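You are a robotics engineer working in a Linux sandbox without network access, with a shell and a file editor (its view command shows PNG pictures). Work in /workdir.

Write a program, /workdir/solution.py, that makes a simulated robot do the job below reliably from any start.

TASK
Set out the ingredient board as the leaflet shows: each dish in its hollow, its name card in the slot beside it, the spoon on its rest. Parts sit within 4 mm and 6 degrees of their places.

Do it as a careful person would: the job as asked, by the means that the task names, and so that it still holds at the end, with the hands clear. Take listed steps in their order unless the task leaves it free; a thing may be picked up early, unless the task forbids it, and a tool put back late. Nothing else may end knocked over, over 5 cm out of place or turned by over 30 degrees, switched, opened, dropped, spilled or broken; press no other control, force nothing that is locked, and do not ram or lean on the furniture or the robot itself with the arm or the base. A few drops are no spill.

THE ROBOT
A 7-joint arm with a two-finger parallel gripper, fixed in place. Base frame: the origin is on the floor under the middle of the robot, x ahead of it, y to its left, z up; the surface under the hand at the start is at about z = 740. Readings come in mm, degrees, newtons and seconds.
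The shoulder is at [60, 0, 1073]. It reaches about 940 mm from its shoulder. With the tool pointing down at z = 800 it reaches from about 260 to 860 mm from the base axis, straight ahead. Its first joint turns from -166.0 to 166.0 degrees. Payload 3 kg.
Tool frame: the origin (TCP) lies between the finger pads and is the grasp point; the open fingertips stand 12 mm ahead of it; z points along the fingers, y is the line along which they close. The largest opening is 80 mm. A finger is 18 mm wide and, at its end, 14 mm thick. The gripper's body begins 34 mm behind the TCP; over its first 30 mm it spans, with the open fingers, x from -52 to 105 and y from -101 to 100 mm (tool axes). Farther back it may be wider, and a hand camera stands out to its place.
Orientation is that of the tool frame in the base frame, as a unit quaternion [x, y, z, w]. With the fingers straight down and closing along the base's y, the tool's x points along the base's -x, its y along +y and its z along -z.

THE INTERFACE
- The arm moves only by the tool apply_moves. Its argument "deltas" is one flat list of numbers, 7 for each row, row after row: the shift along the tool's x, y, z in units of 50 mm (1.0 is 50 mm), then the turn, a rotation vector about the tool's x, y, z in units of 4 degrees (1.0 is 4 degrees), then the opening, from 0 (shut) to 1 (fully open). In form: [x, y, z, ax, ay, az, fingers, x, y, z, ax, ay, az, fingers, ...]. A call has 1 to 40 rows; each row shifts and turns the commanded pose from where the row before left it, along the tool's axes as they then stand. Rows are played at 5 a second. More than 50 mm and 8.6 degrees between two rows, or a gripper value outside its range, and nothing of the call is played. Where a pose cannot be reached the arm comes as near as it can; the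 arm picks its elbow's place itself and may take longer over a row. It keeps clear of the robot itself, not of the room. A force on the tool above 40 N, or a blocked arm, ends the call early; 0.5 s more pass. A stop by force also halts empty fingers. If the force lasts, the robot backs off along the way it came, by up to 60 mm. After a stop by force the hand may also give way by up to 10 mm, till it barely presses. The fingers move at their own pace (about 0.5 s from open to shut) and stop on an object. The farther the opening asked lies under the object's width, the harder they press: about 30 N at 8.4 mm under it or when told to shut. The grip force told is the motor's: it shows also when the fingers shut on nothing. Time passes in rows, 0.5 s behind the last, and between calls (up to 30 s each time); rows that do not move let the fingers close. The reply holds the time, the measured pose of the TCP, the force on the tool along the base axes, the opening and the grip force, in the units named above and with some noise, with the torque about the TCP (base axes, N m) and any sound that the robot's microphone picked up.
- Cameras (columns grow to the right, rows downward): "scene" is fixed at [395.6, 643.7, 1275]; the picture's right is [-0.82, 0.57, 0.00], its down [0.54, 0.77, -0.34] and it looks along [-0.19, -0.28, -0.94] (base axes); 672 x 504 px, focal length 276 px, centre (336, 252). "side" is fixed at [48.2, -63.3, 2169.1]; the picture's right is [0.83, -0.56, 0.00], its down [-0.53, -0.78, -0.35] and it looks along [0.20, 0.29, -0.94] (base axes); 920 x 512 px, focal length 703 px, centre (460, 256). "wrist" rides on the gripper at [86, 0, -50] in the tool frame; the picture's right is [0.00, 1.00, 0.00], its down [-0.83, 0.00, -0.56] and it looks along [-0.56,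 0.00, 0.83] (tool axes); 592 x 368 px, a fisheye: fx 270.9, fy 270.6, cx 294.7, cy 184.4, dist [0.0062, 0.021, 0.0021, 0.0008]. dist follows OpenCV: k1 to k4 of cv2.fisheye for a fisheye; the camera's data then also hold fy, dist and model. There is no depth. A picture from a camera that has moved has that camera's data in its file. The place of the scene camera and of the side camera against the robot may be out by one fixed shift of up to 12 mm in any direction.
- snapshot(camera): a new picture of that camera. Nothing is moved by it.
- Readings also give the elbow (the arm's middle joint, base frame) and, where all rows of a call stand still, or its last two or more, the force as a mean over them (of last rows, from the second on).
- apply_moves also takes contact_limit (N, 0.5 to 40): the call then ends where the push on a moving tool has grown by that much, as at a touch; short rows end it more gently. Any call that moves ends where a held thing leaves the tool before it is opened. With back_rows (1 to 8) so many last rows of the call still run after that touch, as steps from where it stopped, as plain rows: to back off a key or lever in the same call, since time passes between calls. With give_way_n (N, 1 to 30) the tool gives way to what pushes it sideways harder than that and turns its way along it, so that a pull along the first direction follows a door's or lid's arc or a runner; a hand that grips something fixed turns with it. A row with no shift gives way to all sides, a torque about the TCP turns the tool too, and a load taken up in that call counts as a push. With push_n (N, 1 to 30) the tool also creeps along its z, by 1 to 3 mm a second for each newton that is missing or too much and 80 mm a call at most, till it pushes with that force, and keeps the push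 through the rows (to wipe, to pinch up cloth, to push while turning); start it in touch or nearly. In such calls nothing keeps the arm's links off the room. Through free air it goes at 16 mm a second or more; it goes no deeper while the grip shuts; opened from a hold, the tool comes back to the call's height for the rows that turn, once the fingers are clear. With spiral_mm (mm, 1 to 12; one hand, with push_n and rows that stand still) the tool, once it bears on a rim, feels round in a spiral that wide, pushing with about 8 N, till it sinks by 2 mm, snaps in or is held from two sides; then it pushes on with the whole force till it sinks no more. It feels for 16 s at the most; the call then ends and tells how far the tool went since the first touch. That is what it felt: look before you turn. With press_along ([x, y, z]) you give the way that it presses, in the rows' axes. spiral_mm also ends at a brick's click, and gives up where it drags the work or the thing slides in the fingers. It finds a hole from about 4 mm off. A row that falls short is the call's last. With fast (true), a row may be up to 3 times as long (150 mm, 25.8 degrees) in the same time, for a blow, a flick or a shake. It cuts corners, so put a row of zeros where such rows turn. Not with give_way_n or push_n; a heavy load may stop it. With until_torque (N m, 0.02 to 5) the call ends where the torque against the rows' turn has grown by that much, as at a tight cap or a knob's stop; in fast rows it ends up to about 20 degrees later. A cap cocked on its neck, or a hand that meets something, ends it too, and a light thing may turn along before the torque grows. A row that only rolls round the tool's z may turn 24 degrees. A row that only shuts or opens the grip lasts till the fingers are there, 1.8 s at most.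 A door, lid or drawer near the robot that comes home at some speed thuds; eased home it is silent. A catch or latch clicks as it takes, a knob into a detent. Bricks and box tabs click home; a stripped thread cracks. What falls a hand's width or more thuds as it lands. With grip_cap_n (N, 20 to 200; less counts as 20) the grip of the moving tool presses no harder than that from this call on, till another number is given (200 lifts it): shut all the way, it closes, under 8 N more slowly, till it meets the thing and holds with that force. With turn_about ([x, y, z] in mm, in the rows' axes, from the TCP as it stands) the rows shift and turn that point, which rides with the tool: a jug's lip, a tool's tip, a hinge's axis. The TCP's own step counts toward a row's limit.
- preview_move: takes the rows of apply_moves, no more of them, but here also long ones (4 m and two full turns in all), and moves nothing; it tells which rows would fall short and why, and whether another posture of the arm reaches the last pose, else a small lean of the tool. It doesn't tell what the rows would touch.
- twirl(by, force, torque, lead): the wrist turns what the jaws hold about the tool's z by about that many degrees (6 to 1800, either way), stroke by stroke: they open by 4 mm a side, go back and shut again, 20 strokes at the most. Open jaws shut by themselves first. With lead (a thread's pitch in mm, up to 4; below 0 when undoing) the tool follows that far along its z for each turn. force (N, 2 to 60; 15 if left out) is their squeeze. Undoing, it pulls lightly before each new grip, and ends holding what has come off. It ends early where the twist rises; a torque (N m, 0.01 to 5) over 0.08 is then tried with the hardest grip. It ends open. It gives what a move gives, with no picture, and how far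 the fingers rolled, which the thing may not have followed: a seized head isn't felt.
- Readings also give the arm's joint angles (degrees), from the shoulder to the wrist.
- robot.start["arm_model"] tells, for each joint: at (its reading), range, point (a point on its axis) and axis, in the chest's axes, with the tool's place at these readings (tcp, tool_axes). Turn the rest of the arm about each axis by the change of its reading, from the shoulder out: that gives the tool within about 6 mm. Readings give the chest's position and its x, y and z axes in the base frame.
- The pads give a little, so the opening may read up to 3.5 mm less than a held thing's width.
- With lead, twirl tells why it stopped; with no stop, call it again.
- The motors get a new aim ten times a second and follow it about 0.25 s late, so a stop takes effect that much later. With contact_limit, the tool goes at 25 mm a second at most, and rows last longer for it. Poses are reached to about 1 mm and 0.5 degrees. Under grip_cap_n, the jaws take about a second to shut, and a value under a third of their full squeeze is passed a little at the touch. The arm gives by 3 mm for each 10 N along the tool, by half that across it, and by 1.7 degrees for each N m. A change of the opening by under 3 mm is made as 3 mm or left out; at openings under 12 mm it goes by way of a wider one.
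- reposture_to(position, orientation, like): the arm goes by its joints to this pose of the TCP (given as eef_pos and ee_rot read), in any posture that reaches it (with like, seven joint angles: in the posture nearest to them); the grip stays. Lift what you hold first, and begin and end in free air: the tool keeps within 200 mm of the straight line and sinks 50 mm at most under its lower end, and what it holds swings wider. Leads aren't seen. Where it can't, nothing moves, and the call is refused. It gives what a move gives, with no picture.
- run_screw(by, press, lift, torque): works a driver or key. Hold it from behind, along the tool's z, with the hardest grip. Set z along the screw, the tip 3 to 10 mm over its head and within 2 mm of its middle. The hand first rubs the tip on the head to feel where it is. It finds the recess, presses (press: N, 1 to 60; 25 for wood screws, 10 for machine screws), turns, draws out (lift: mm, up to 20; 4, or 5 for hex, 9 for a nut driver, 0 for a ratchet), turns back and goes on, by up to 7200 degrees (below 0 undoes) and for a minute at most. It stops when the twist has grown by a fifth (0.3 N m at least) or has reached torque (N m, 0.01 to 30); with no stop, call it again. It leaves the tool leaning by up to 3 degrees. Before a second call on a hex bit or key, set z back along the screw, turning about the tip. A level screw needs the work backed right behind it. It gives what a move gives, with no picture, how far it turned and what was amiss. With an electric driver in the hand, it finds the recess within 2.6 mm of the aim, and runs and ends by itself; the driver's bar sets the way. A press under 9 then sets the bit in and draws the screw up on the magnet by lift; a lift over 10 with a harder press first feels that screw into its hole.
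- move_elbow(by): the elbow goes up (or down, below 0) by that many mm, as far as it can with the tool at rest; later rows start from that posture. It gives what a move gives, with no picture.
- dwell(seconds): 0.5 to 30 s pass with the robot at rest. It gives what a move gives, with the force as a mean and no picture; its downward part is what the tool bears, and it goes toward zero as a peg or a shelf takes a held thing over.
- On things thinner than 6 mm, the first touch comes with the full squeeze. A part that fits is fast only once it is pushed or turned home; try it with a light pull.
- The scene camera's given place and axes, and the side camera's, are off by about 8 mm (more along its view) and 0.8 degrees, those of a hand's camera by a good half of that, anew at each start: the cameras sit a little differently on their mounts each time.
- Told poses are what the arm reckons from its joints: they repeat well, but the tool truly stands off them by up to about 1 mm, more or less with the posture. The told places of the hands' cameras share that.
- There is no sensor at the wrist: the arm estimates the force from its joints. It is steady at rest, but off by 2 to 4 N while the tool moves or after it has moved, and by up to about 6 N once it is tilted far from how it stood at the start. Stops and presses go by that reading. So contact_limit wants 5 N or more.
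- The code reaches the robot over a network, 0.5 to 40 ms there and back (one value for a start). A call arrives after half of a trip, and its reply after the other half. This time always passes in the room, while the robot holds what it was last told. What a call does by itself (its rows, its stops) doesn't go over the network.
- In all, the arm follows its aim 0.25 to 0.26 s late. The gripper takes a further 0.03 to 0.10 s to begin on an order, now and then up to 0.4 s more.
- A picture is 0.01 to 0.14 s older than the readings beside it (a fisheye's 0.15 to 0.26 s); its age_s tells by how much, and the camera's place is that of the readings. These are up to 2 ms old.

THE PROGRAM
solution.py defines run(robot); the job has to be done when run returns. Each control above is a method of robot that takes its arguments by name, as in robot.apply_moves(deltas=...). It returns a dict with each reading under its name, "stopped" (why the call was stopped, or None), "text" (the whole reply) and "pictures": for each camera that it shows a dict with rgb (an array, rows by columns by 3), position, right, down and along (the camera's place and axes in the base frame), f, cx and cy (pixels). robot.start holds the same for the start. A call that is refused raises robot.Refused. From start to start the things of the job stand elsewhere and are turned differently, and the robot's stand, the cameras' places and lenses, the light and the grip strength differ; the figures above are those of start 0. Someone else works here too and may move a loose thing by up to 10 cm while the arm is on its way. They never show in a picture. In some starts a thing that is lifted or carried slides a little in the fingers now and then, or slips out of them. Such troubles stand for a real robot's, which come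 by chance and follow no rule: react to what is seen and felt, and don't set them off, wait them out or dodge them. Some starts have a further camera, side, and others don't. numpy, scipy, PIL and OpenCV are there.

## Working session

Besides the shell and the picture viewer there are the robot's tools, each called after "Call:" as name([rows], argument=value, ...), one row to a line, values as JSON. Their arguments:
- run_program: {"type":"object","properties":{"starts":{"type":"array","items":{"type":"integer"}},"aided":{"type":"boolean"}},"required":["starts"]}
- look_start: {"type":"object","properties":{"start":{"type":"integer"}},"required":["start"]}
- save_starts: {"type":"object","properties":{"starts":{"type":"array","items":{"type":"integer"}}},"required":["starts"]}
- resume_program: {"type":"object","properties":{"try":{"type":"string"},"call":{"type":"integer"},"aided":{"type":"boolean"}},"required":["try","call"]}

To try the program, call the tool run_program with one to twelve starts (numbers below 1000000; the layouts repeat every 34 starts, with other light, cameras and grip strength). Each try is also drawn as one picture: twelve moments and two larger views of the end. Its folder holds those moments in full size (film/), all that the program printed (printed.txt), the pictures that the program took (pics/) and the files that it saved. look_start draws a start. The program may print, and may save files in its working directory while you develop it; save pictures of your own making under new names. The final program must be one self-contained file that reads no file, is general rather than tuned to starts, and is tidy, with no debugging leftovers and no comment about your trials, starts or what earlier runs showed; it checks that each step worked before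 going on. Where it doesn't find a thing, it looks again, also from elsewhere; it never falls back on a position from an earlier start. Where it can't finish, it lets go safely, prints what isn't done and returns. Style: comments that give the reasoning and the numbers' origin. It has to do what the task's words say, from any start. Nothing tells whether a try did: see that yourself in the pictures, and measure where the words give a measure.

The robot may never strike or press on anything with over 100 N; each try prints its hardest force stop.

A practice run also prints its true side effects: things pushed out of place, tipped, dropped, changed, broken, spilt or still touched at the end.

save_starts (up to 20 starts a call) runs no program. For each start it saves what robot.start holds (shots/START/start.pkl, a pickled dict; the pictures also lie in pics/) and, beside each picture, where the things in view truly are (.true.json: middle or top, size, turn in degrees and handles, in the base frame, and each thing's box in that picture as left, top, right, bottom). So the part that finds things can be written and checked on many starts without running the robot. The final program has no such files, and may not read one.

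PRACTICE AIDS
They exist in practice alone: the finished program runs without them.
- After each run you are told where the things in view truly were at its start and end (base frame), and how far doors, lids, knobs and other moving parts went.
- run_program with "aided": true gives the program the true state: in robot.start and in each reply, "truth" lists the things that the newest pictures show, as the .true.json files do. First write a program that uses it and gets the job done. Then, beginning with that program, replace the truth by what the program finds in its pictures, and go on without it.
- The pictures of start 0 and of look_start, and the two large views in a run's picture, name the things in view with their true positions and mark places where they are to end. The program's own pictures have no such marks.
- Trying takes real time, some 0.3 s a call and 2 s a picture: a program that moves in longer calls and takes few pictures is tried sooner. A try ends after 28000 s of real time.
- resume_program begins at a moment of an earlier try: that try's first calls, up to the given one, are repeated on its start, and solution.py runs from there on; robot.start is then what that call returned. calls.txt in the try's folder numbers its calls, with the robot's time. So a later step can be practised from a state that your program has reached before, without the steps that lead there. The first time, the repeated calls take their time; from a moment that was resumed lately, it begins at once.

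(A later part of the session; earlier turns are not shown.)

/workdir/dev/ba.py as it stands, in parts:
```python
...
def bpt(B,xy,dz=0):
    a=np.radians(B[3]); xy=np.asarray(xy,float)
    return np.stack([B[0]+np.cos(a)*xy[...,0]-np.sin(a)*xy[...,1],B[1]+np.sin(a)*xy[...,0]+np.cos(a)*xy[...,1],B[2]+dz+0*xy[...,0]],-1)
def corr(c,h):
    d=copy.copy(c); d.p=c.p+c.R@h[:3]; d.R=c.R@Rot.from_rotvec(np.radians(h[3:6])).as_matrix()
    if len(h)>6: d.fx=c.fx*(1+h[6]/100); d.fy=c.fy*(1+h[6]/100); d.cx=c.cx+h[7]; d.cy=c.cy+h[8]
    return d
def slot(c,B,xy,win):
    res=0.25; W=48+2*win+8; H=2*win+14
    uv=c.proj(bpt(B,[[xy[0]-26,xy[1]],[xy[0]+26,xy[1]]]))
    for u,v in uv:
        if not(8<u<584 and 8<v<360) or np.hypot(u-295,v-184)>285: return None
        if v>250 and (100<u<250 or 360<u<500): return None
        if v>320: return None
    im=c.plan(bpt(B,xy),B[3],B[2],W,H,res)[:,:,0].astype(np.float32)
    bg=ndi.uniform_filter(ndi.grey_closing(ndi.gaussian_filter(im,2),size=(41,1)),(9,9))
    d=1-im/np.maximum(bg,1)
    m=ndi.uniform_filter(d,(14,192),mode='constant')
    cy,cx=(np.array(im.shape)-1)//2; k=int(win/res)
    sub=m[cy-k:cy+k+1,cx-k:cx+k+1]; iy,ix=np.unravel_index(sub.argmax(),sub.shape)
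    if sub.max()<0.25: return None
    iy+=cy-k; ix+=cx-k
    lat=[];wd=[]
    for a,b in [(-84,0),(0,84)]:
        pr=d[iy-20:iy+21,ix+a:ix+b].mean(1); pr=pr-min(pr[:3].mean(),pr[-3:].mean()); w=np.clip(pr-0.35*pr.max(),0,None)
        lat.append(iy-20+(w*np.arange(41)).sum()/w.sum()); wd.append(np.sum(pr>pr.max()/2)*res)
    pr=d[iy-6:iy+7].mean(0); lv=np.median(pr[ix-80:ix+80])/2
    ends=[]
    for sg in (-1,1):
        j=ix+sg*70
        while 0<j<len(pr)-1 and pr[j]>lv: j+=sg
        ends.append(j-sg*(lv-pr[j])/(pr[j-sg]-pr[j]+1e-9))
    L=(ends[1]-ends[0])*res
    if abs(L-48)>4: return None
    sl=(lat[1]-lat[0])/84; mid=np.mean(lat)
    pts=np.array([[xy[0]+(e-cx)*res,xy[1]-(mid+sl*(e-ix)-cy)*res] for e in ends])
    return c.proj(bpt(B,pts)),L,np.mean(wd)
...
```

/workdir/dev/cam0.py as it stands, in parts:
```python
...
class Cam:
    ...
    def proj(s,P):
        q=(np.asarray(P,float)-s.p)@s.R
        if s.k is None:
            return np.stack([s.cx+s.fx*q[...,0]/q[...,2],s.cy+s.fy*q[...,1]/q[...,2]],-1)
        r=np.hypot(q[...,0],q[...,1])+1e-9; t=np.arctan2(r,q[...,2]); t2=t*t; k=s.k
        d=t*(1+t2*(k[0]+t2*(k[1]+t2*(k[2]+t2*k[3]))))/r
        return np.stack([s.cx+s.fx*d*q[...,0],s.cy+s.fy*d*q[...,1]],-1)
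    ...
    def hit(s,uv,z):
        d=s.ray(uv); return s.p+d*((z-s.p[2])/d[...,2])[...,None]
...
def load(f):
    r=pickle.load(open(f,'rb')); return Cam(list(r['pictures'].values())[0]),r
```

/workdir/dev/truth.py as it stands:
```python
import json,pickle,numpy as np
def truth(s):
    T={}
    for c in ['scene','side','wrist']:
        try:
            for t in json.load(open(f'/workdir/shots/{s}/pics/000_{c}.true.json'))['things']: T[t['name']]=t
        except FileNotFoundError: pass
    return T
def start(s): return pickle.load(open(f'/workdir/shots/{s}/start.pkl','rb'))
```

View /workdir/v/a.png

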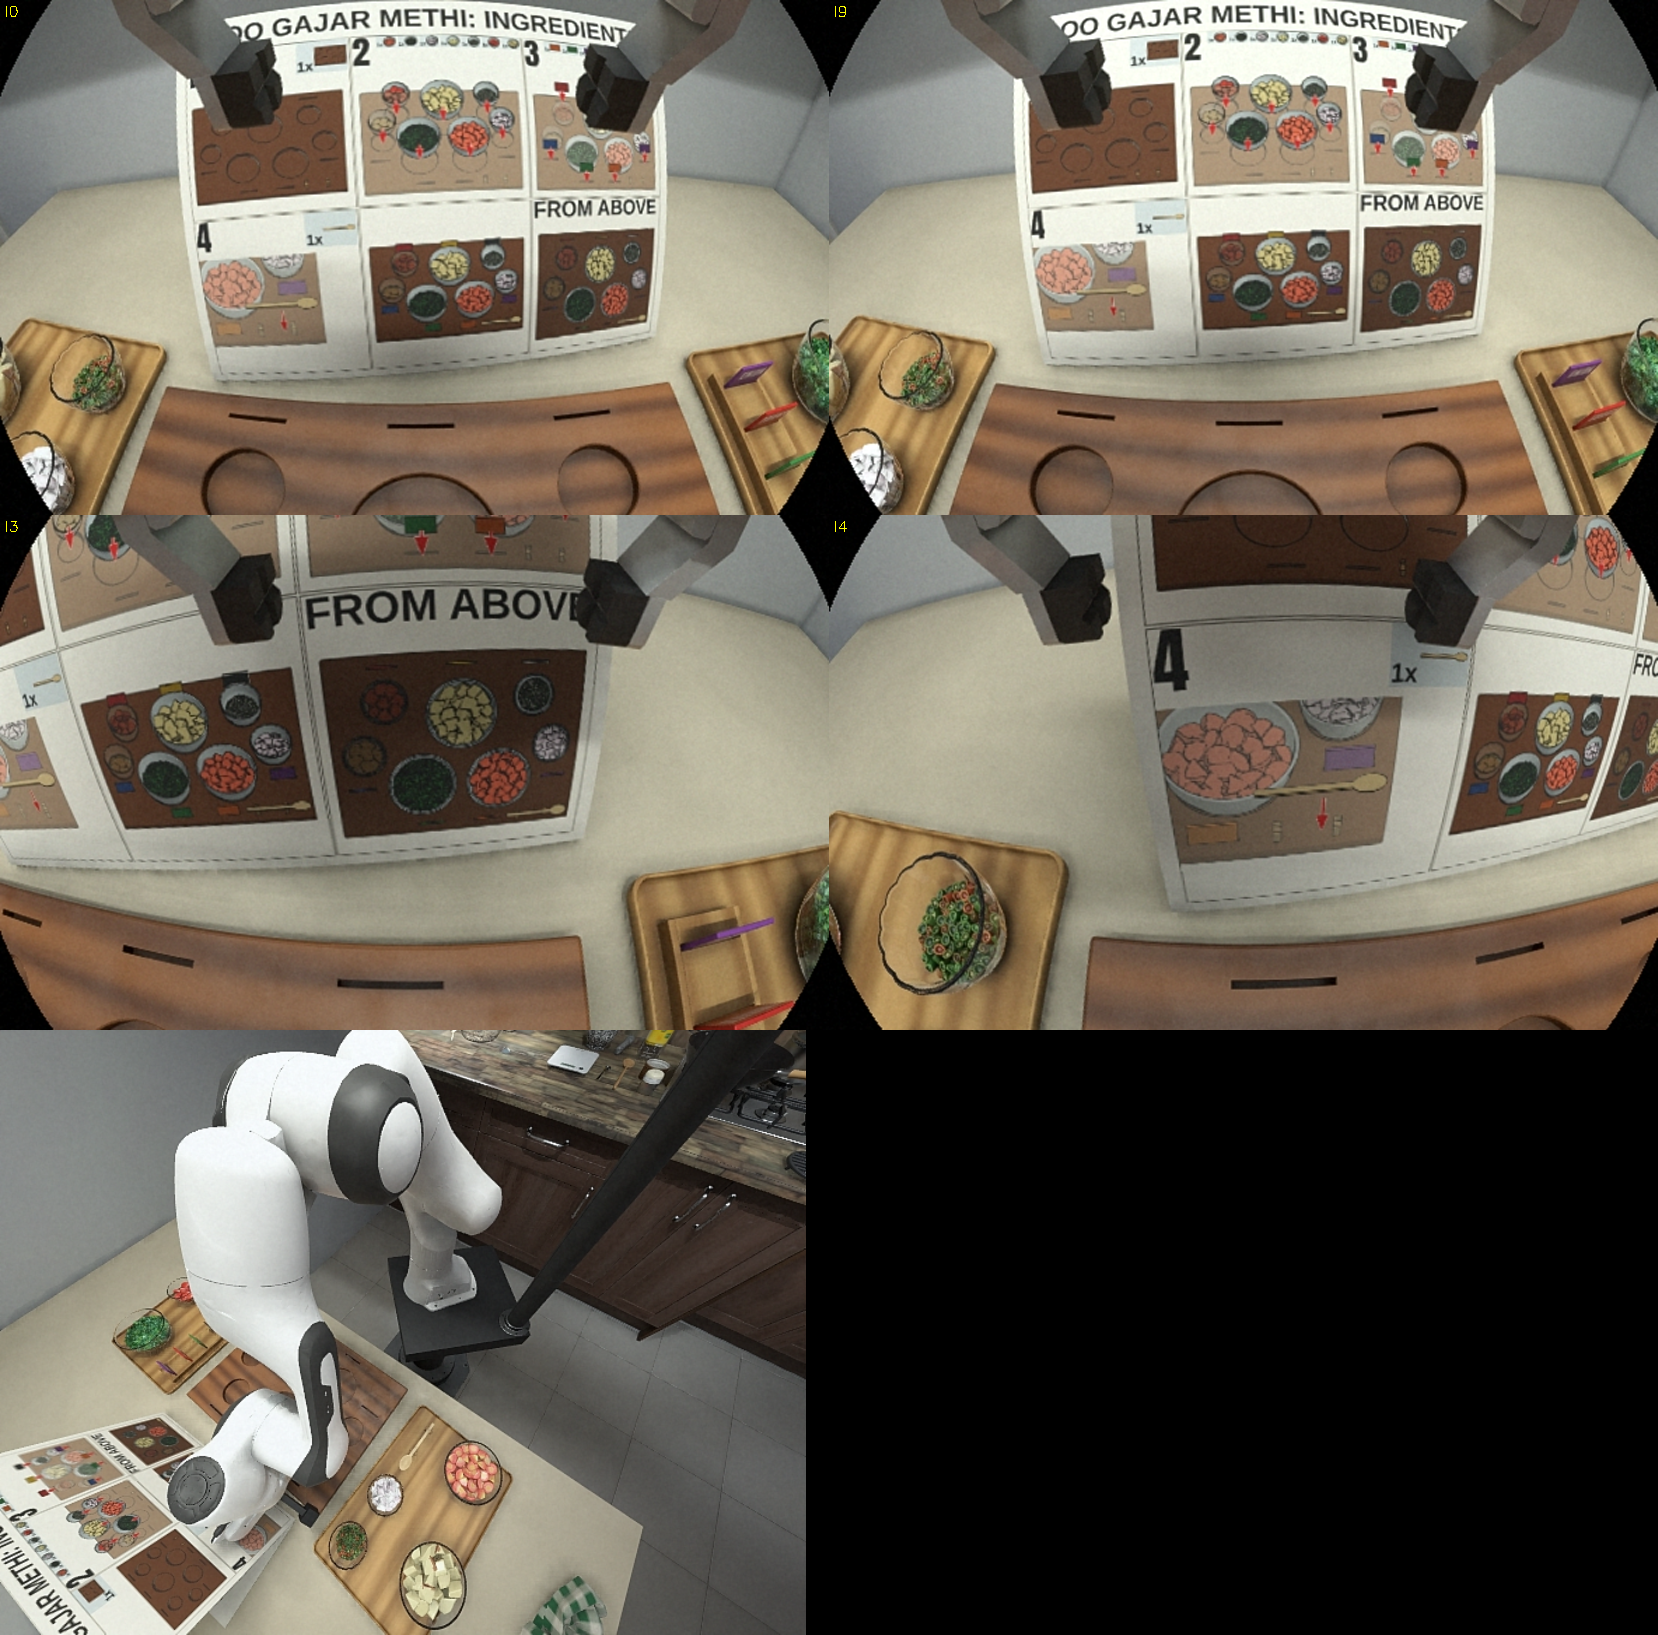

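```bash
cd /workdir; cat > dev/t6.py <<'EOF'
import sys; sys.path.insert(0,'dev')
from ba import *
SLM=np.array([[-125,145.5],[0,145.5],[125,145.5],[-175,-65.5],[175,-65.5],[-54.8,-145.5],[50,-145.5]])
def calib(fs,B):
    cams=[load(f)[0] for f in fs]; h=np.zeros(6); B=np.array(B,float)
    for win in [12,5,3]:
        obs=[]
        for i,c in enumerate(cams):
            for j,xy in enumerate(SLM):
                o=slot(corr(c,h),B,xy,win)
                if o is not None: obs.append((i,j,o[0]))
        def res(x):
            cs=[corr(c,x[4:]) for c in cams]
            return np.concatenate([(cs[i].proj(bpt(x[:4],[SLM[j]+[-24.15,0],SLM[j]+[24.15,0]]))-uv).ravel() for i,j,uv in obs])
        o=least_squares(res,np.r_[B,h],loss='soft_l1',f_scale=0.5); B=o.x[:4]; h=o.x[4:]
    print(len(obs),np.sqrt(np.mean(o.fun**2)),B,h); return B,h
if __name__=='__main__':
    B,h=calib(sorted(glob.glob('runs/010_start29/b*.pkl')),[447,275,757.5,-45])
    pickle.dump((B,h),open('dev/cal29.pkl','wb'))
    def px(x,y,ox,oy): return np.array([591-((x-ox+0.5)/1.4-0.5),367-((y-oy+0.5)/1.4-0.5)])
    def loc(P): a=np.radians(B[3]); q=P[:2]-B[:2]; return np.round([q@[np.cos(a),np.sin(a)],q@[-np.sin(a),np.cos(a)],P[2]])
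    C={n:corr(load(f'runs/010_start29/{n}.pkl')[0],h) for n in ['l0','l9','l3','l4']}
    BL=C['l4'].hit(px(1172,909,829,515),744); BR=C['l3'].hit(px(582,837,0,515),744)
    print(loc(BL),loc(BR),[loc(C[n].hit(px(*p),744)) for n,p in [('l0',(217,378,0,0)),('l0',(656,340,0,0)),('l9',(1045,364,829,0)),('l9',(1482,336,829,0))]])
    ex=(BR-BL)/np.linalg.norm(BR-BL); back=np.array([-ex[1],ex[0],0]); up=np.cos(np.radians(29))*np.array([0,0,1.])+np.sin(np.radians(29))*back
    X,Y=np.meshgrid(np.arange(265,425,0.125),np.arange(140,0,-0.125))
    uv=C['l3'].proj(BL+X[...,None]*ex+Y[...,None]*up).astype(np.float32)
    im=cv2.remap(C['l3'].rgb,uv[...,0],uv[...,1],cv2.INTER_CUBIC)
    cv2.imwrite('v/a.png',np.clip(255*(im/255.*2)**0.8,0,255).astype(np.uint8)[:,:,::-1])
EOF
python3 dev/t6.py
```

```text
21 0.1543409559200671 [446.57 274.38 757.69 -45.03] [ 4.42 -0.78 10.2   0.17 -0.19 -0.01]
[-180.  184.  744.] [237. 224. 744.] [array([-178.,  185.,  744.]), array([237., 219., 744.]), array([-183.,  196.,  744.]), array([235., 222., 744.])]
```

View /workdir/v/a.png

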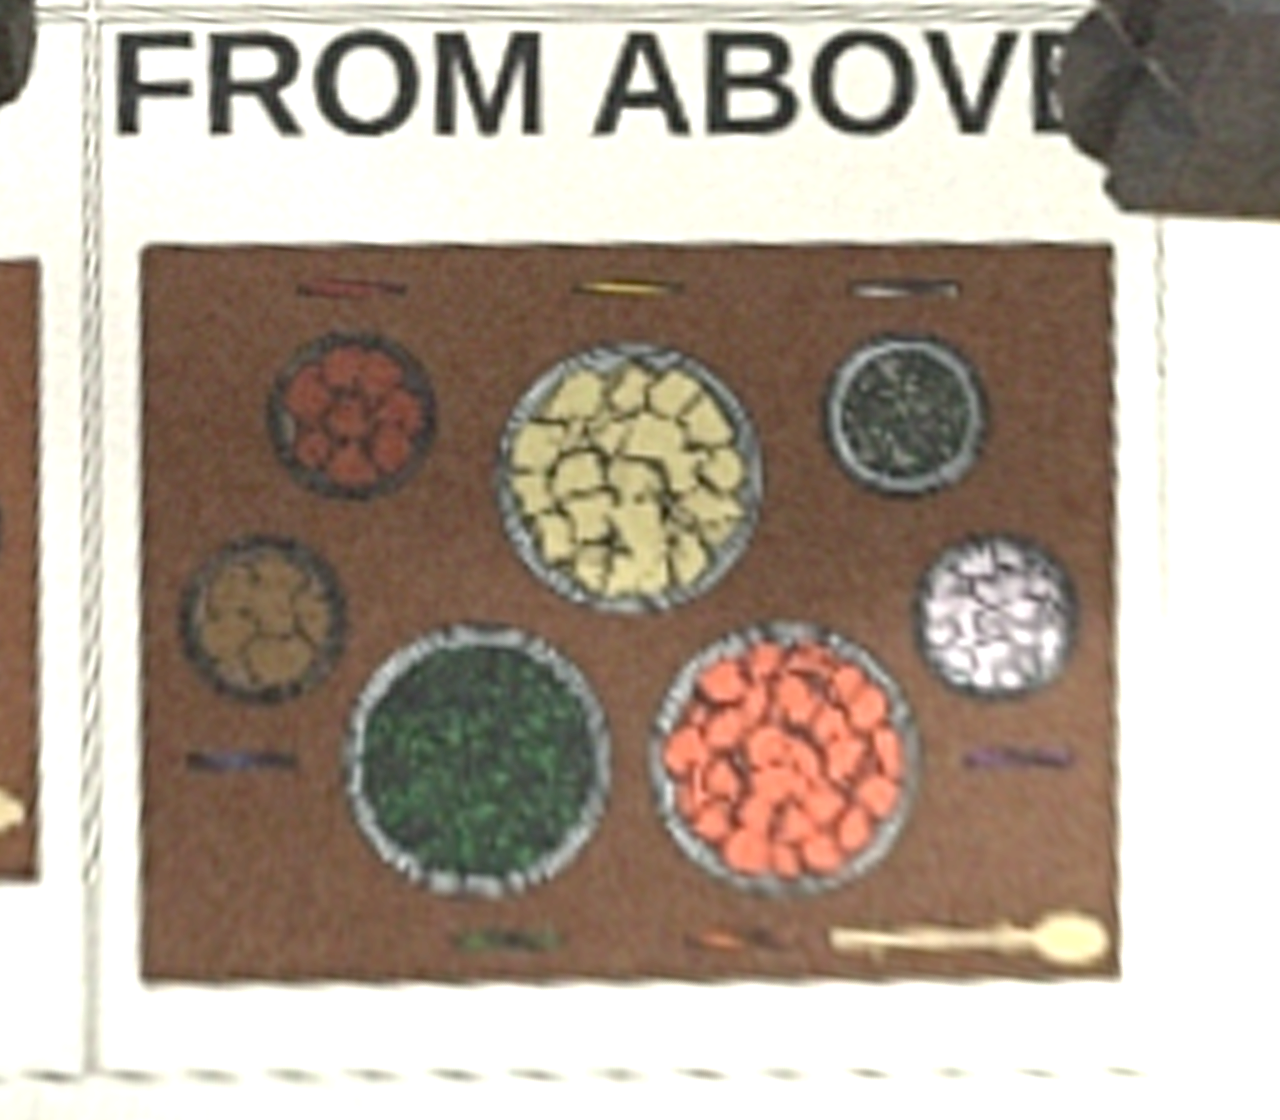

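```bash
cd /workdir; cat > dev/t7.py <<'EOF'
import sys; sys.path.insert(0,'dev')
from ba import *
B,h,S=pickle.load(open('dev/cal0.pkl','rb'))
BL=bpt(B,[-198,217],744-B[2]); BR=bpt(B,[211,304],744-B[2])
ex=(BR-BL)/np.linalg.norm(BR-BL); back=np.array([-ex[1],ex[0],0]); up=np.cos(np.radians(29))*np.array([0,0,1.])+np.sin(np.radians(29))*back
X,Y=np.meshgrid(np.arange(-10,430,0.5),np.arange(310,-10,-0.5)); ims=[]
for n in ['l2','l3']:
    c=corr(load(f'runs/004_start0/{n}.pkl')[0],h)
    uv=c.proj(BL+X[...,None]*ex+Y[...,None]*up).astype(np.float32)
    im=cv2.remap(c.rgb,uv[...,0],uv[...,1],cv2.INTER_CUBIC); ims.append(im)
    m=(cv2.GaussianBlur(im[:,:,2],(0,0),1.5)<85).astype(np.uint8); m=cv2.morphologyEx(m,cv2.MORPH_OPEN,np.ones((7,7)))
    for st in cv2.connectedComponentsWithStats(m)[2][1:]:
        if st[4]>15000: print(n,'u',st[0]/2-10,(st[0]+st[2])/2-10,'v',310-(st[1]+st[3])/2,310-st[1]/2)
cv2.imwrite('v/a.png',cv2.resize(np.hstack(ims),None,fx=0.7,fy=0.7)[:,:,::-1])
EOF
python3 dev/t7.py
```

```text
l2 u 328.5 430.0 v 241.5 310.0
l2 u 16.5 136.5 v 150.5 226.0
l2 u 284.0 405.5 v 18.0 109.5
l2 u 149.5 272.0 v 29.5 108.5
l3 u 14.5 134.0 v 151.0 226.5
l3 u 281.5 403.0 v 18.5 110.5
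l3 u 147.5 269.0 v 31.0 109.0
```

View /workdir/v/a.png

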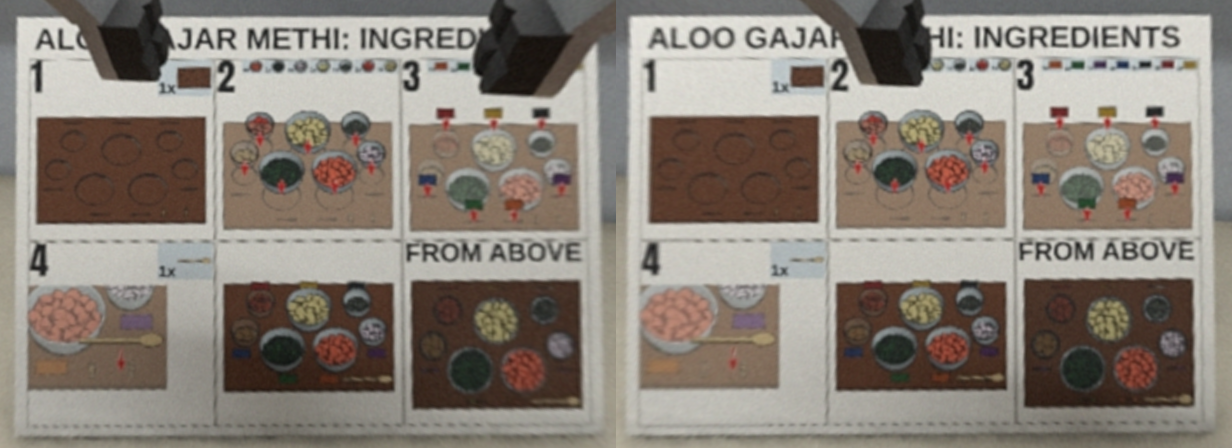

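```bash
mkdir -p /workdir/src; cd /workdir/src; cat > p1_head.py <<'EOF'
"""Set out the ingredient board as its leaflet shows: the dishes, then the name cards, then the spoon.

The fixed cameras only say roughly where the board is. The hand camera is then calibrated on the
board's seven slots and does all the measuring. Every thing is looked at again just before it is
gripped, in the hand before it is set down, and in its place afterwards.

Units are mm, degrees and newtons; positions are in the robot's base frame unless said otherwise.
"""
from dataclasses import dataclass, field, replace

import cv2
import numpy as np
from scipy import ndimage
from scipy.optimize import least_squares, linear_sum_assignment, minimize
from scipy.spatial.transform import Rotation

# ---------------------------------------------------------------------------------------------
# The things, as measured in calibrated hand-camera pictures and by touch
# ---------------------------------------------------------------------------------------------

TABLE_Z = 740.0                  # given with the task
TRAY_Z = TABLE_Z + 4.0           # the trays' floor, on which the dishes and the cards stand
BOARD_Z = TABLE_Z + 17.7         # the board's top; refined by the calibration
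BOARD_HALF = (220.0, 165.0)
HOLLOW_DEPTH = 8.0
SLOT_DEPTH = 10.0
SLOT_LENGTH = 48.3

# The leaflet's plan, in the board's axes: x to the right, y to the back, the spoon rest in front.
HOLLOWS = {"tomato": (-125, 88), "potato": (0, 60), "chilli": (125, 88), "ginger": (-164.5, -3),
           "onion": (164.5, -3), "fenugreek": (-68.7, -65.6), "carrot": (68.7, -65.6)}
SLOTS = {"tomato": (-125, 145.5), "potato": (0, 145.5), "chilli": (125, 145.5),
         "ginger": (-175, -65.5), "onion": (175, -65.5), "fenugreek": (-54.8, -145.5),
         "carrot": (50, -145.5)}
REST = (152.0, -145.8)           # the spoon's middle; its bowl points along the board's x
REST_RISE = 9.3                  # the floor of the rest's forks over the board's top
NAMES = tuple(HOLLOWS)


@dataclass(frozen=True)
class DishSize:
    radius: float                # over the rim
    height: float
    slope: float                 # of the wall under the rim: fingers leaning so hold the dish level
    line_radius: float           # of the dark line that the glass rim shows as
    line_height: float


LARGE = DishSize(60.0, 54.0, 10.0, 58.3, 53.0)
SMALL = DishSize(38.0, 42.0, 8.5, 36.5, 41.0)
SIZES = {name: LARGE if name in ("potato", "fenugreek", "carrot") else SMALL for name in NAMES}
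WALL = 4.3                       # the opening read with a dish's wall between the pads

CARD = (46.0, 2.6, 42.0)         # length, thickness, height; the name is on both faces
RACK_TOP = TRAY_Z + 14.0

SPOON_HALF = 62.5
SPOON_HANDLE = 7.0               # its width
SPOON_BOWL = (45.0, 17.5, 11.5)  # the bowl's middle along the spoon, and its half axes
SPOON_Z = TRAY_Z + 7.0           # the handle's underside in the cradle on the tray
SPOON_THICK = 5.0

# The leaflet is an A3 sheet that leans back. Its three dark pictures, as (left, right, bottom,
# top) from the sheet's lower left corner, show where it stands.
LEAFLET = (420.0, 297.0)
LEAFLET_LEAN = 29.0
LEAFLET_PANELS = ((15, 135.5, 151, 226), (148.5, 270.5, 30, 109), (282.7, 404.3, 18, 110))

# ---------------------------------------------------------------------------------------------
# The robot, from its description and its arm model
# ---------------------------------------------------------------------------------------------

SHOULDER = np.array([60.0, 0.0, 1073.0])
ARM_STRETCH = 719.4              # shoulder to wrist with the elbow straight: 326.6 + 392.8
WRIST_BACK, WRIST_ASIDE = 207.0, 88.0   # from the TCP to the wrist's middle
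FULL_OPENING = 80.0
FINGER_TIP = 12.0
UP = np.array([0.0, 0.0, 1.0])


class Trouble(Exception):
    """A step did not work; the message says what was seen or felt."""

EOF
cat > p2_geom.py <<'EOF'

# ---------------------------------------------------------------------------------------------
# Geometry and cameras
# ---------------------------------------------------------------------------------------------

def wrap(angle):
    return (angle + 180.0) % 360.0 - 180.0


def level(angle):
    """The horizontal unit vector at this angle from the base's x."""
    return np.array([np.cos(np.radians(angle)), np.sin(np.radians(angle)), 0.0])


def angle_of(vector):
    return float(np.degrees(np.arctan2(vector[1], vector[0])))


def turn(rotvec):
    return Rotation.from_rotvec(np.asarray(rotvec, float), degrees=True).as_matrix()


def rotvec_of(matrix):
    return Rotation.from_matrix(matrix).as_rotvec(degrees=True)


def at_height(point, z):
    return np.array([point[0], point[1], z], float)


@dataclass
class Pose:
    """A frame: its origin p, and its axes as the columns of R."""
    p: np.ndarray
    R: np.ndarray

    def __matmul__(self, other):
        return Pose(self.p + self.R @ other.p, self.R @ other.R)

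    def inverse(self):
        return Pose(-self.R.T @ self.p, self.R.T)

    def point(self, local):
        return self.p + np.asarray(local, float) @ self.R.T

    def local(self, point):
        return (np.asarray(point, float) - self.p) @ self.R

    def shifted(self, by):
        return Pose(self.p + by, self.R)

    def nudged(self, step):
        """Moved by three shifts and three turns along its own axes."""
        return self @ Pose(np.asarray(step[:3], float), turn(step[3:6]))

    @property
    def yaw(self):
        return angle_of(self.R[:, 0])

    @property
    def tilt(self):
        return float(np.degrees(np.arccos(min(1.0, abs(self.R[2, 2])))))


def upright(point, yaw=0.0):
    return Pose(np.asarray(point, float), turn(UP * yaw))


def pointing_down(heading):
    """Fingers straight down; the hand camera, which sits behind them, looks toward heading."""
    return turn(UP * heading) @ np.diag([-1.0, 1.0, -1.0])


def leaning(R, toward, angle):
    """R leant so that downward fingers point by this angle toward a horizontal direction."""
    return turn(np.cross(toward, UP) * angle) @ R


def bearing(point):
    """The direction of a point as seen from the shoulder."""
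    return angle_of(point - SHOULDER)


def box_corners(low, high):
    return np.array([[x, y, z] for x in (low[0], high[0]) for y in (low[1], high[1])
                     for z in (low[2], high[2])], float)


def finger_corners(side, opening):
    """A finger in the tool's axes: 14 mm thick over its pad, flaring to 27 mm at the body."""
    return np.array([[x, side * (opening / 2 + y), z] for x in (-9.5, 9.5)
                     for y, z in ((0, 12), (14, 12), (15, -6), (27, -24), (27, -34), (0, -34))])


class View:
    """One picture with its camera. A hand camera's view also has the tool's pose and opening."""

    def __init__(self, picture, tool=None, opening=FULL_OPENING):
        self.rgb = np.asarray(picture["rgb"], np.float32)
        u, _, vt = np.linalg.svd(np.array([picture[k] for k in ("right", "down", "along")], float).T)
        self.told = Pose(np.array(picture["position"], float), u @ vt)
        self.focal = np.array([picture["f"], picture.get("fy", picture["f"])])
        self.centre = np.array([picture["cx"], picture["cy"]])
        self.fisheye = np.array(picture["dist"]) if picture.get("model") == "fisheye" else None
        self.tool, self.opening = tool, opening
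        self.mount(np.zeros(6))

    def mount(self, error):
        """Allow for the camera sitting off its told place (shifts and turns in its own axes)."""
        self.pose = self.told.nudged(error)
        self._open = None
        return self

    def project(self, points, pose=None):
        q = (pose or self.pose).local(points)
        if self.fisheye is None:
            return self.centre + self.focal * q[..., :2] / np.maximum(q[..., 2:], 1e-3)
        r = np.hypot(q[..., 0], q[..., 1]) + 1e-9
        theta = np.arctan2(r, q[..., 2])
        bent = theta * np.polyval([*self.fisheye[::-1], 1.0], theta ** 2)
        return self.centre + self.focal * q[..., :2] * (bent / r)[..., None]

    def _open_pixels(self):
        """The pixels that show the room: inside the lens's circle and not hidden by the hand."""
        if self._open is None:
            rows, cols = self.rgb.shape[:2]
            mask = np.zeros((rows, cols), np.uint8)
            mask[3:-3, 3:-3] = 1
            if self.tool is not None:
                v, u = np.mgrid[:rows, :cols]
                mask[np.hypot(u - self.centre[0], v - self.centre[1]) > 1.07 * self.focal[0]] = 0
                hand = np.zeros_like(mask)
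                edge = np.linspace(-101, 101, 15)
                body = [[x, y, -34.0] for x, ys in ((22, edge), (-52, edge[::-1])) for y in ys]
                cv2.fillPoly(hand, [self.project(self.tool.point(body)).round().astype(np.int32)], 1)
                for side in (-1, 1):
                    pixels = self.project(self.tool.point(finger_corners(side, self.opening)))
                    cv2.fillConvexPoly(hand, cv2.convexHull(pixels.round().astype(np.int32)), 1)
                mask[cv2.dilate(hand, np.ones((9, 9), np.uint8)) > 0] = 0
            self._open = mask
        return self._open

    def read(self, pixels, image=None):
        """The picture's values at these pixels, and which of them show the room."""
        shape = pixels.shape[:-1]
        flat = pixels.reshape(-1, 2).astype(np.float32)
        count = len(flat)
        grid = np.zeros((-(-count // 1000) * 1000, 2), np.float32)  # remap wants a 2-D map
        grid[:count] = np.clip(flat, -10, 10000)
        grid = grid.reshape(-1, 1000, 2)
        image = self.rgb if image is None else image
        values = cv2.remap(image, grid, None, cv2.INTER_LINEAR).reshape(-1, *image.shape[2:])[:count]
        seen = cv2.remap(self._open_pixels(), grid, None, cv2.INTER_NEAREST).ravel()[:count] > 0
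        return values.reshape(shape + image.shape[2:]), seen.reshape(shape)

    def sample(self, points, image=None):
        return self.read(self.project(points), image)

    def plan(self, frame, half_x, half_y, step, image=None):
        """The picture laid onto a frame's xy plane; rows run along y and columns along x."""
        return self.sample(frame.point(plan_grid(half_x, half_y, step)), image)


def plan_grid(half_x, half_y, step):
    x, y = np.meshgrid(*(np.arange(-round(h / step), round(h / step) + 1) * step
                         for h in (half_x, half_y)))
    return np.stack([x, y, np.zeros_like(x)], -1)


def plan_point(shape, index, step):
    """The place, in the plan's own frame, of a plan's (row, column)."""
    return np.array([index[1] - shape[1] // 2, index[0] - shape[0] // 2, 0.0]) * step


def peak(score):
    return np.unravel_index(int(np.argmax(score)), score.shape)


def hues(rgb):
    """log(red/green) and log(green/blue): shade leaves them alone, a colour cast only shifts them."""
    logs = np.log(np.asarray(rgb, np.float32) + 4.0)
    return np.stack([logs[..., 0] - logs[..., 1], logs[..., 1] - logs[..., 2]], -1)

EOF
cat > p4a_board.py <<'EOF'

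# ---------------------------------------------------------------------------------------------
# Seeing the board and the leaflet
# ---------------------------------------------------------------------------------------------

def rough_board(views):
    """The board to within some 15 mm and 5 degrees, but for a half turn: the red-brown oblong."""
    step = 10.0
    frame = upright([450.0, 0.0, BOARD_Z])
    evidence = 0.0
    for view in views:
        rgb, seen = view.plan(frame, 700, 1100, step, cv2.GaussianBlur(view.rgb, (0, 0), 1.0))
        hue = hues(rgb)
        # About 0.28 on the board and near 0 on the yellower trays, the table and the arm. Dark
        # cupboards are as red as the board, so what is very dark is left out.
        redness = hue[..., 0] - 0.5 * hue[..., 1]
        lit = rgb.max(-1) > 50
        evidence = evidence + seen * np.where(lit, np.clip((redness - 0.13) / 0.08, -0.4, 1), -0.2)
    evidence = np.asarray(evidence / len(views), np.float32)
    grid = plan_grid(320, 320, step)
    best = (-np.inf, None)
    for yaw in range(0, 180, 3):
        outside = (np.abs(grid @ turn(UP * yaw))[..., :2] - BOARD_HALF).max(-1)
        kernel = np.clip(-outside / step, -1, 1) * (outside < 40)
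        score = cv2.filter2D(evidence, -1, (kernel / (kernel > 0).sum()).astype(np.float32),
                             borderType=cv2.BORDER_CONSTANT)
        if score.max() > best[0]:
            best = (score.max(), upright(frame.point(plan_point(score.shape, peak(score), step)), yaw))
    return best[1]


def darkness(red, size):
    """How much darker than its surroundings a mark narrower than size pixels is, from 0 to 1."""
    around = ndimage.uniform_filter(ndimage.grey_closing(ndimage.gaussian_filter(red, 1), size), 5)
    return 1.0 - red / np.maximum(around, 1.0)


def match_slots(view, rough):
    """The board's pose near a rough one by its pattern of slots, which also tells its front."""
    step = 2.0
    rgb, seen = view.plan(rough, 340, 290, step)
    dark = darkness(rgb[..., 0], (7, 1)) * ndimage.binary_erosion(seen, iterations=4)
    bars = ndimage.uniform_filter(dark, (2, 22))
    # A bar counts only if it ends: long dark edges do not. The spread allows for the scale being
    # a few percent out before the camera is calibrated.
    bars -= 0.5 * (np.roll(bars, 26, 1) + np.roll(bars, -26, 1))
    bars = ndimage.gaussian_filter(ndimage.maximum_filter(np.clip(bars, 0, 0.3), 5), 1.5)
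    shifts = plan_grid(100, 100, step)
    best = (-np.inf, None)
    for yaw in np.concatenate([np.arange(-10, 10.1), np.arange(170, 190.1)]):
        score = 0.0
        for x, y in SLOTS.values():
            place = (shifts + turn(UP * yaw) @ [x, y, 0.0]) / step
            score = score + ndimage.map_coordinates(
                bars, [place[..., 1] + bars.shape[0] // 2, place[..., 0] + bars.shape[1] // 2], order=1)
        if score.max() > best[0]:
            best = (score.max(), rough @ upright(shifts[peak(score)], yaw))
    return best[1]


def slot_frame(board, name):
    return board @ upright([*SLOTS[name], 0.0])


def slot_ends(view, slot, search):
    """The pixels of the two ends of an empty slot within search mm of a frame, or None."""
    step = 0.25
    rgb, seen = view.plan(slot, SLOT_LENGTH / 2 + search + 4, search + 7, step)
    dark = darkness(rgb[..., 0], (41, 1))
    bar = ndimage.uniform_filter(dark, (14, 192), mode="constant")
    mid, reach = np.array(dark.shape) // 2, int(search / step)
    window = bar[mid[0] - reach:mid[0] + reach + 1, mid[1] - reach:mid[1] + reach + 1]
    row, col = mid - reach + peak(window)
    if window.max() < 0.25 or not seen[row - 20:row + 21, col - 108:col + 109].all():
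        return None
    across = []                  # the dark line's middle in the slot's left and right half
    for start in (col - 84, col):
        profile = dark[row - 20:row + 21, start:start + 84].mean(1)
        weight = np.clip(profile - profile.min() - 0.35 * np.ptp(profile), 0, None)
        across.append(row - 20 + np.average(np.arange(41), weights=weight + 1e-9))
    along = dark[row - 6:row + 7].mean(0)
    half = np.median(along[col - 80:col + 80]) / 2
    ends = []
    for way in (-1, 1):
        k = col + 70 * way
        while 0 < k < len(along) - 1 and along[k] > half:
            k += way
        ends.append(k - way * (half - along[k]) / max(along[k - way] - along[k], 1e-3))
    if abs((ends[1] - ends[0]) * step - SLOT_LENGTH) > 3.5:
        return None
    slope = (across[1] - across[0]) / 84
    return view.project(slot.point([plan_point(dark.shape, (np.mean(across) + slope * (k - col), k), step)
                                    for k in ends]))


def fit_board(views, board, mount=None, names=NAMES, searches=(12, 5, 3)):
    """Fit the board, and the hand camera's mount error unless it is given, to the slots seen.

    Returns the board, the mount error and how many sightings of slots agree with the two.
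    """
    calibrate = mount is None
    mount = np.zeros(6) if calibrate else mount
    ends = np.array([[-SLOT_LENGTH / 2, 0, 0], [SLOT_LENGTH / 2, 0, 0]])
    agreeing = 0
    for search in searches:
        sightings = [(view, name, slot_ends(view.mount(mount), slot_frame(board, name), search))
                     for view in views for name in names]
        sightings = [s for s in sightings if s[2] is not None]
        if len(sightings) < 2:
            return board, mount, 0

        def unpack(x):
            return board.nudged([x[0], x[1], x[3] * calibrate, 0, 0, x[2]]), mount + x[4:] * calibrate

        def misses(x):
            pose, error = unpack(x)
            pixels = [view.project(slot_frame(pose, name).point(ends), view.told.nudged(error)) - found
                      for view, name, found in sightings]
            # Weak pulls, scaled to 0.2 px of picture noise, keep what the views leave open near the
            # told values: 1.5 mm in the board's height, 6 mm and 0.5 degrees in the mount.
            return np.concatenate([np.ravel(pixels), [0.13 * (pose.p[2] - BOARD_Z)],
                                   error * np.repeat([0.03, 0.4], 3), 1e-3 * x])

        fit = least_squares(misses, np.zeros(10), loss="soft_l1", f_scale=0.5)
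        board, mount = unpack(fit.x)
        agreeing = int((np.abs(fit.fun[:4 * len(sightings)]).reshape(-1, 4).max(1) < 1.5).sum())
    for view in views:
        view.mount(mount)
    return board, mount, agreeing


def leaflet_frame(foot, yaw):
    """The sheet's frame: x along its foot from the left, y up the sheet, z toward the reader."""
    return upright(at_height(foot, TRAY_Z), yaw) @ Pose(np.zeros(3), turn([90 - LEAFLET_LEAN, 0, 0]))


def find_leaflet(view, table):
    """The leaflet's frame behind the board, by its dark pictures on white paper, or None."""
    inside, outside = [], []
    for left, right, bottom, top in LEAFLET_PANELS:
        for t in np.linspace(0.1, 0.9, 5):
            x, y = left + t * (right - left), bottom + t * (top - bottom)
            for edge, out in (((x, bottom), (0, -1)), ((x, top), (0, 1)),
                              ((left, y), (-1, 0)), ((right, y), (1, 0))):
                inside.append([*(np.array(edge) - 4.0 * np.array(out)), 0.0])
                outside.append([*(np.array(edge) + 4.0 * np.array(out)), 0.0])
    pairs = np.array([inside, outside])
    shade = np.log(cv2.GaussianBlur(view.rgb[..., 2], (0, 0), 1.0) + 8.0)

    def contrast(feet, yaw):
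        points = leaflet_frame(np.zeros(3), table.yaw + yaw).point(pairs)
        values, seen = view.sample(points + (table.point(feet) * [1, 1, 0])[:, None, None], shade)
        return (np.clip(values[:, 1] - values[:, 0], -0.3, 0.8) * seen.all(1)).mean(-1)

    best, around = (-np.inf, None, None), (np.array([-210.0, 260.0, 0.0]), 0.0)
    for half_x, half_y, step, yaws in ((160, 130, 7.0, np.arange(-24, 25, 2.0)),
                                       (8, 8, 1.0, np.arange(-2, 2.1, 0.5))):
        feet = plan_grid(half_x, half_y, step).reshape(-1, 3) + around[0]
        for yaw in yaws + around[1]:
            score = contrast(feet, yaw)
            if score.max() > best[0]:
                best = (score.max(), feet[score.argmax()], yaw)
        around = best[1:]
    return leaflet_frame(table.point(best[1]), table.yaw + best[2]) if best[0] > 0.35 else None

EOF
cd ..; cat > dev/lib.py <<'EOF'
import glob,sys,os
sys.path.insert(0,'/workdir/dev')
from truth import truth,start
import pickle,json,time
for _f in sorted(glob.glob('/workdir/src/p*.py')): exec(compile(open(_f).read(),_f,'exec'))
np.set_printoptions(precision=2,suppress=True,linewidth=170)
def tool_of(r): return Pose(np.array(r['eef_pos'],float),Rotation.from_quat(r['ee_rot']).as_matrix())
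EOF
cat > dev/t8.py <<'EOF'
from lib import *
for s in range(36):
    st=start(s); T=truth(s); b=T['ingredient board']; out=[]
    for cams in (['scene','wrist'],['scene','side','wrist']):
        t=time.time()
        V=[View(st['pictures'][c],tool_of(st) if c=='wrist' else None) for c in cams]
        B=rough_board(V); out.append('%5.0f %5.0f'%(np.hypot(*(B.p[:2]-b['centre'][:2])),wrap(2*(B.yaw-b['yaw']))/2))
    print(s,out,round(time.time()-t,2),end=' | ' if s%3<2 else '\n')
EOF
cd dev; python3 t8.py
```

```text
0 ['    5     0', '    5     0'] 0.24 | 1 ['   13    -2', '    7    -2'] 0.22 | 2 ['   15    -3', '    6    -3'] 0.23
3 ['    8    -3', '   10    -3'] 0.22 | 4 ['   12     2', '    4     2'] 0.22 | 5 ['    1     0', '    1     0'] 0.22
6 ['   15     2', '   15     2'] 0.23 | 7 ['    2     0', '    2     0'] 0.23 | 8 ['   10     0', '   10     0'] 0.22
9 ['   21     3', '   21     3'] 0.21 | 10 ['    6     0', '    6     0'] 0.22 | 11 ['   16     0', '    6     0'] 0.22
12 ['   22     2', '   22     2'] 0.23 | 13 ['    5    -2', '    5    -2'] 0.22 | 14 ['   10     3', '   10     3'] 0.22
15 ['    1     2', '    9     2'] 0.22 | 16 ['   14     2', '    5     2'] 0.22 | 17 ['   14     1', '   14     1'] 0.22
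18 ['    7    -3', '   13    -3'] 0.22 | 19 ['   17    -2', '   13    -2'] 0.22 | 20 ['   12     1', '   12     1'] 0.22
21 ['    4    -2', '    4    -2'] 0.22 | 22 ['    4    -2', '    4    -2'] 0.22 | 23 ['    4     2', '    4     2'] 0.22
24 ['   12    -3', '    7    -3'] 0.23 | 25 ['    9    -1', '    8    -1'] 0.22 | 26 ['    6    -1', '    6    -1'] 0.23
27 ['    8     1', '    2     1'] 0.22 | 28 ['   11     2', '   11     2'] 0.22 | 29 ['   14    -3', '    6     3'] 0.22
30 ['   12     1', '   12     1'] 0.19 | 31 ['    7    -1', '    7    -1'] 0.18 | 32 ['   10    -1', '    2    -1'] 0.19
33 ['    8    -1', '    8    -1'] 0.19 | 34 ['    5     0', '    5     0'] 0.2 | 35 ['    7    -2', '    3    -2'] 0.17
```

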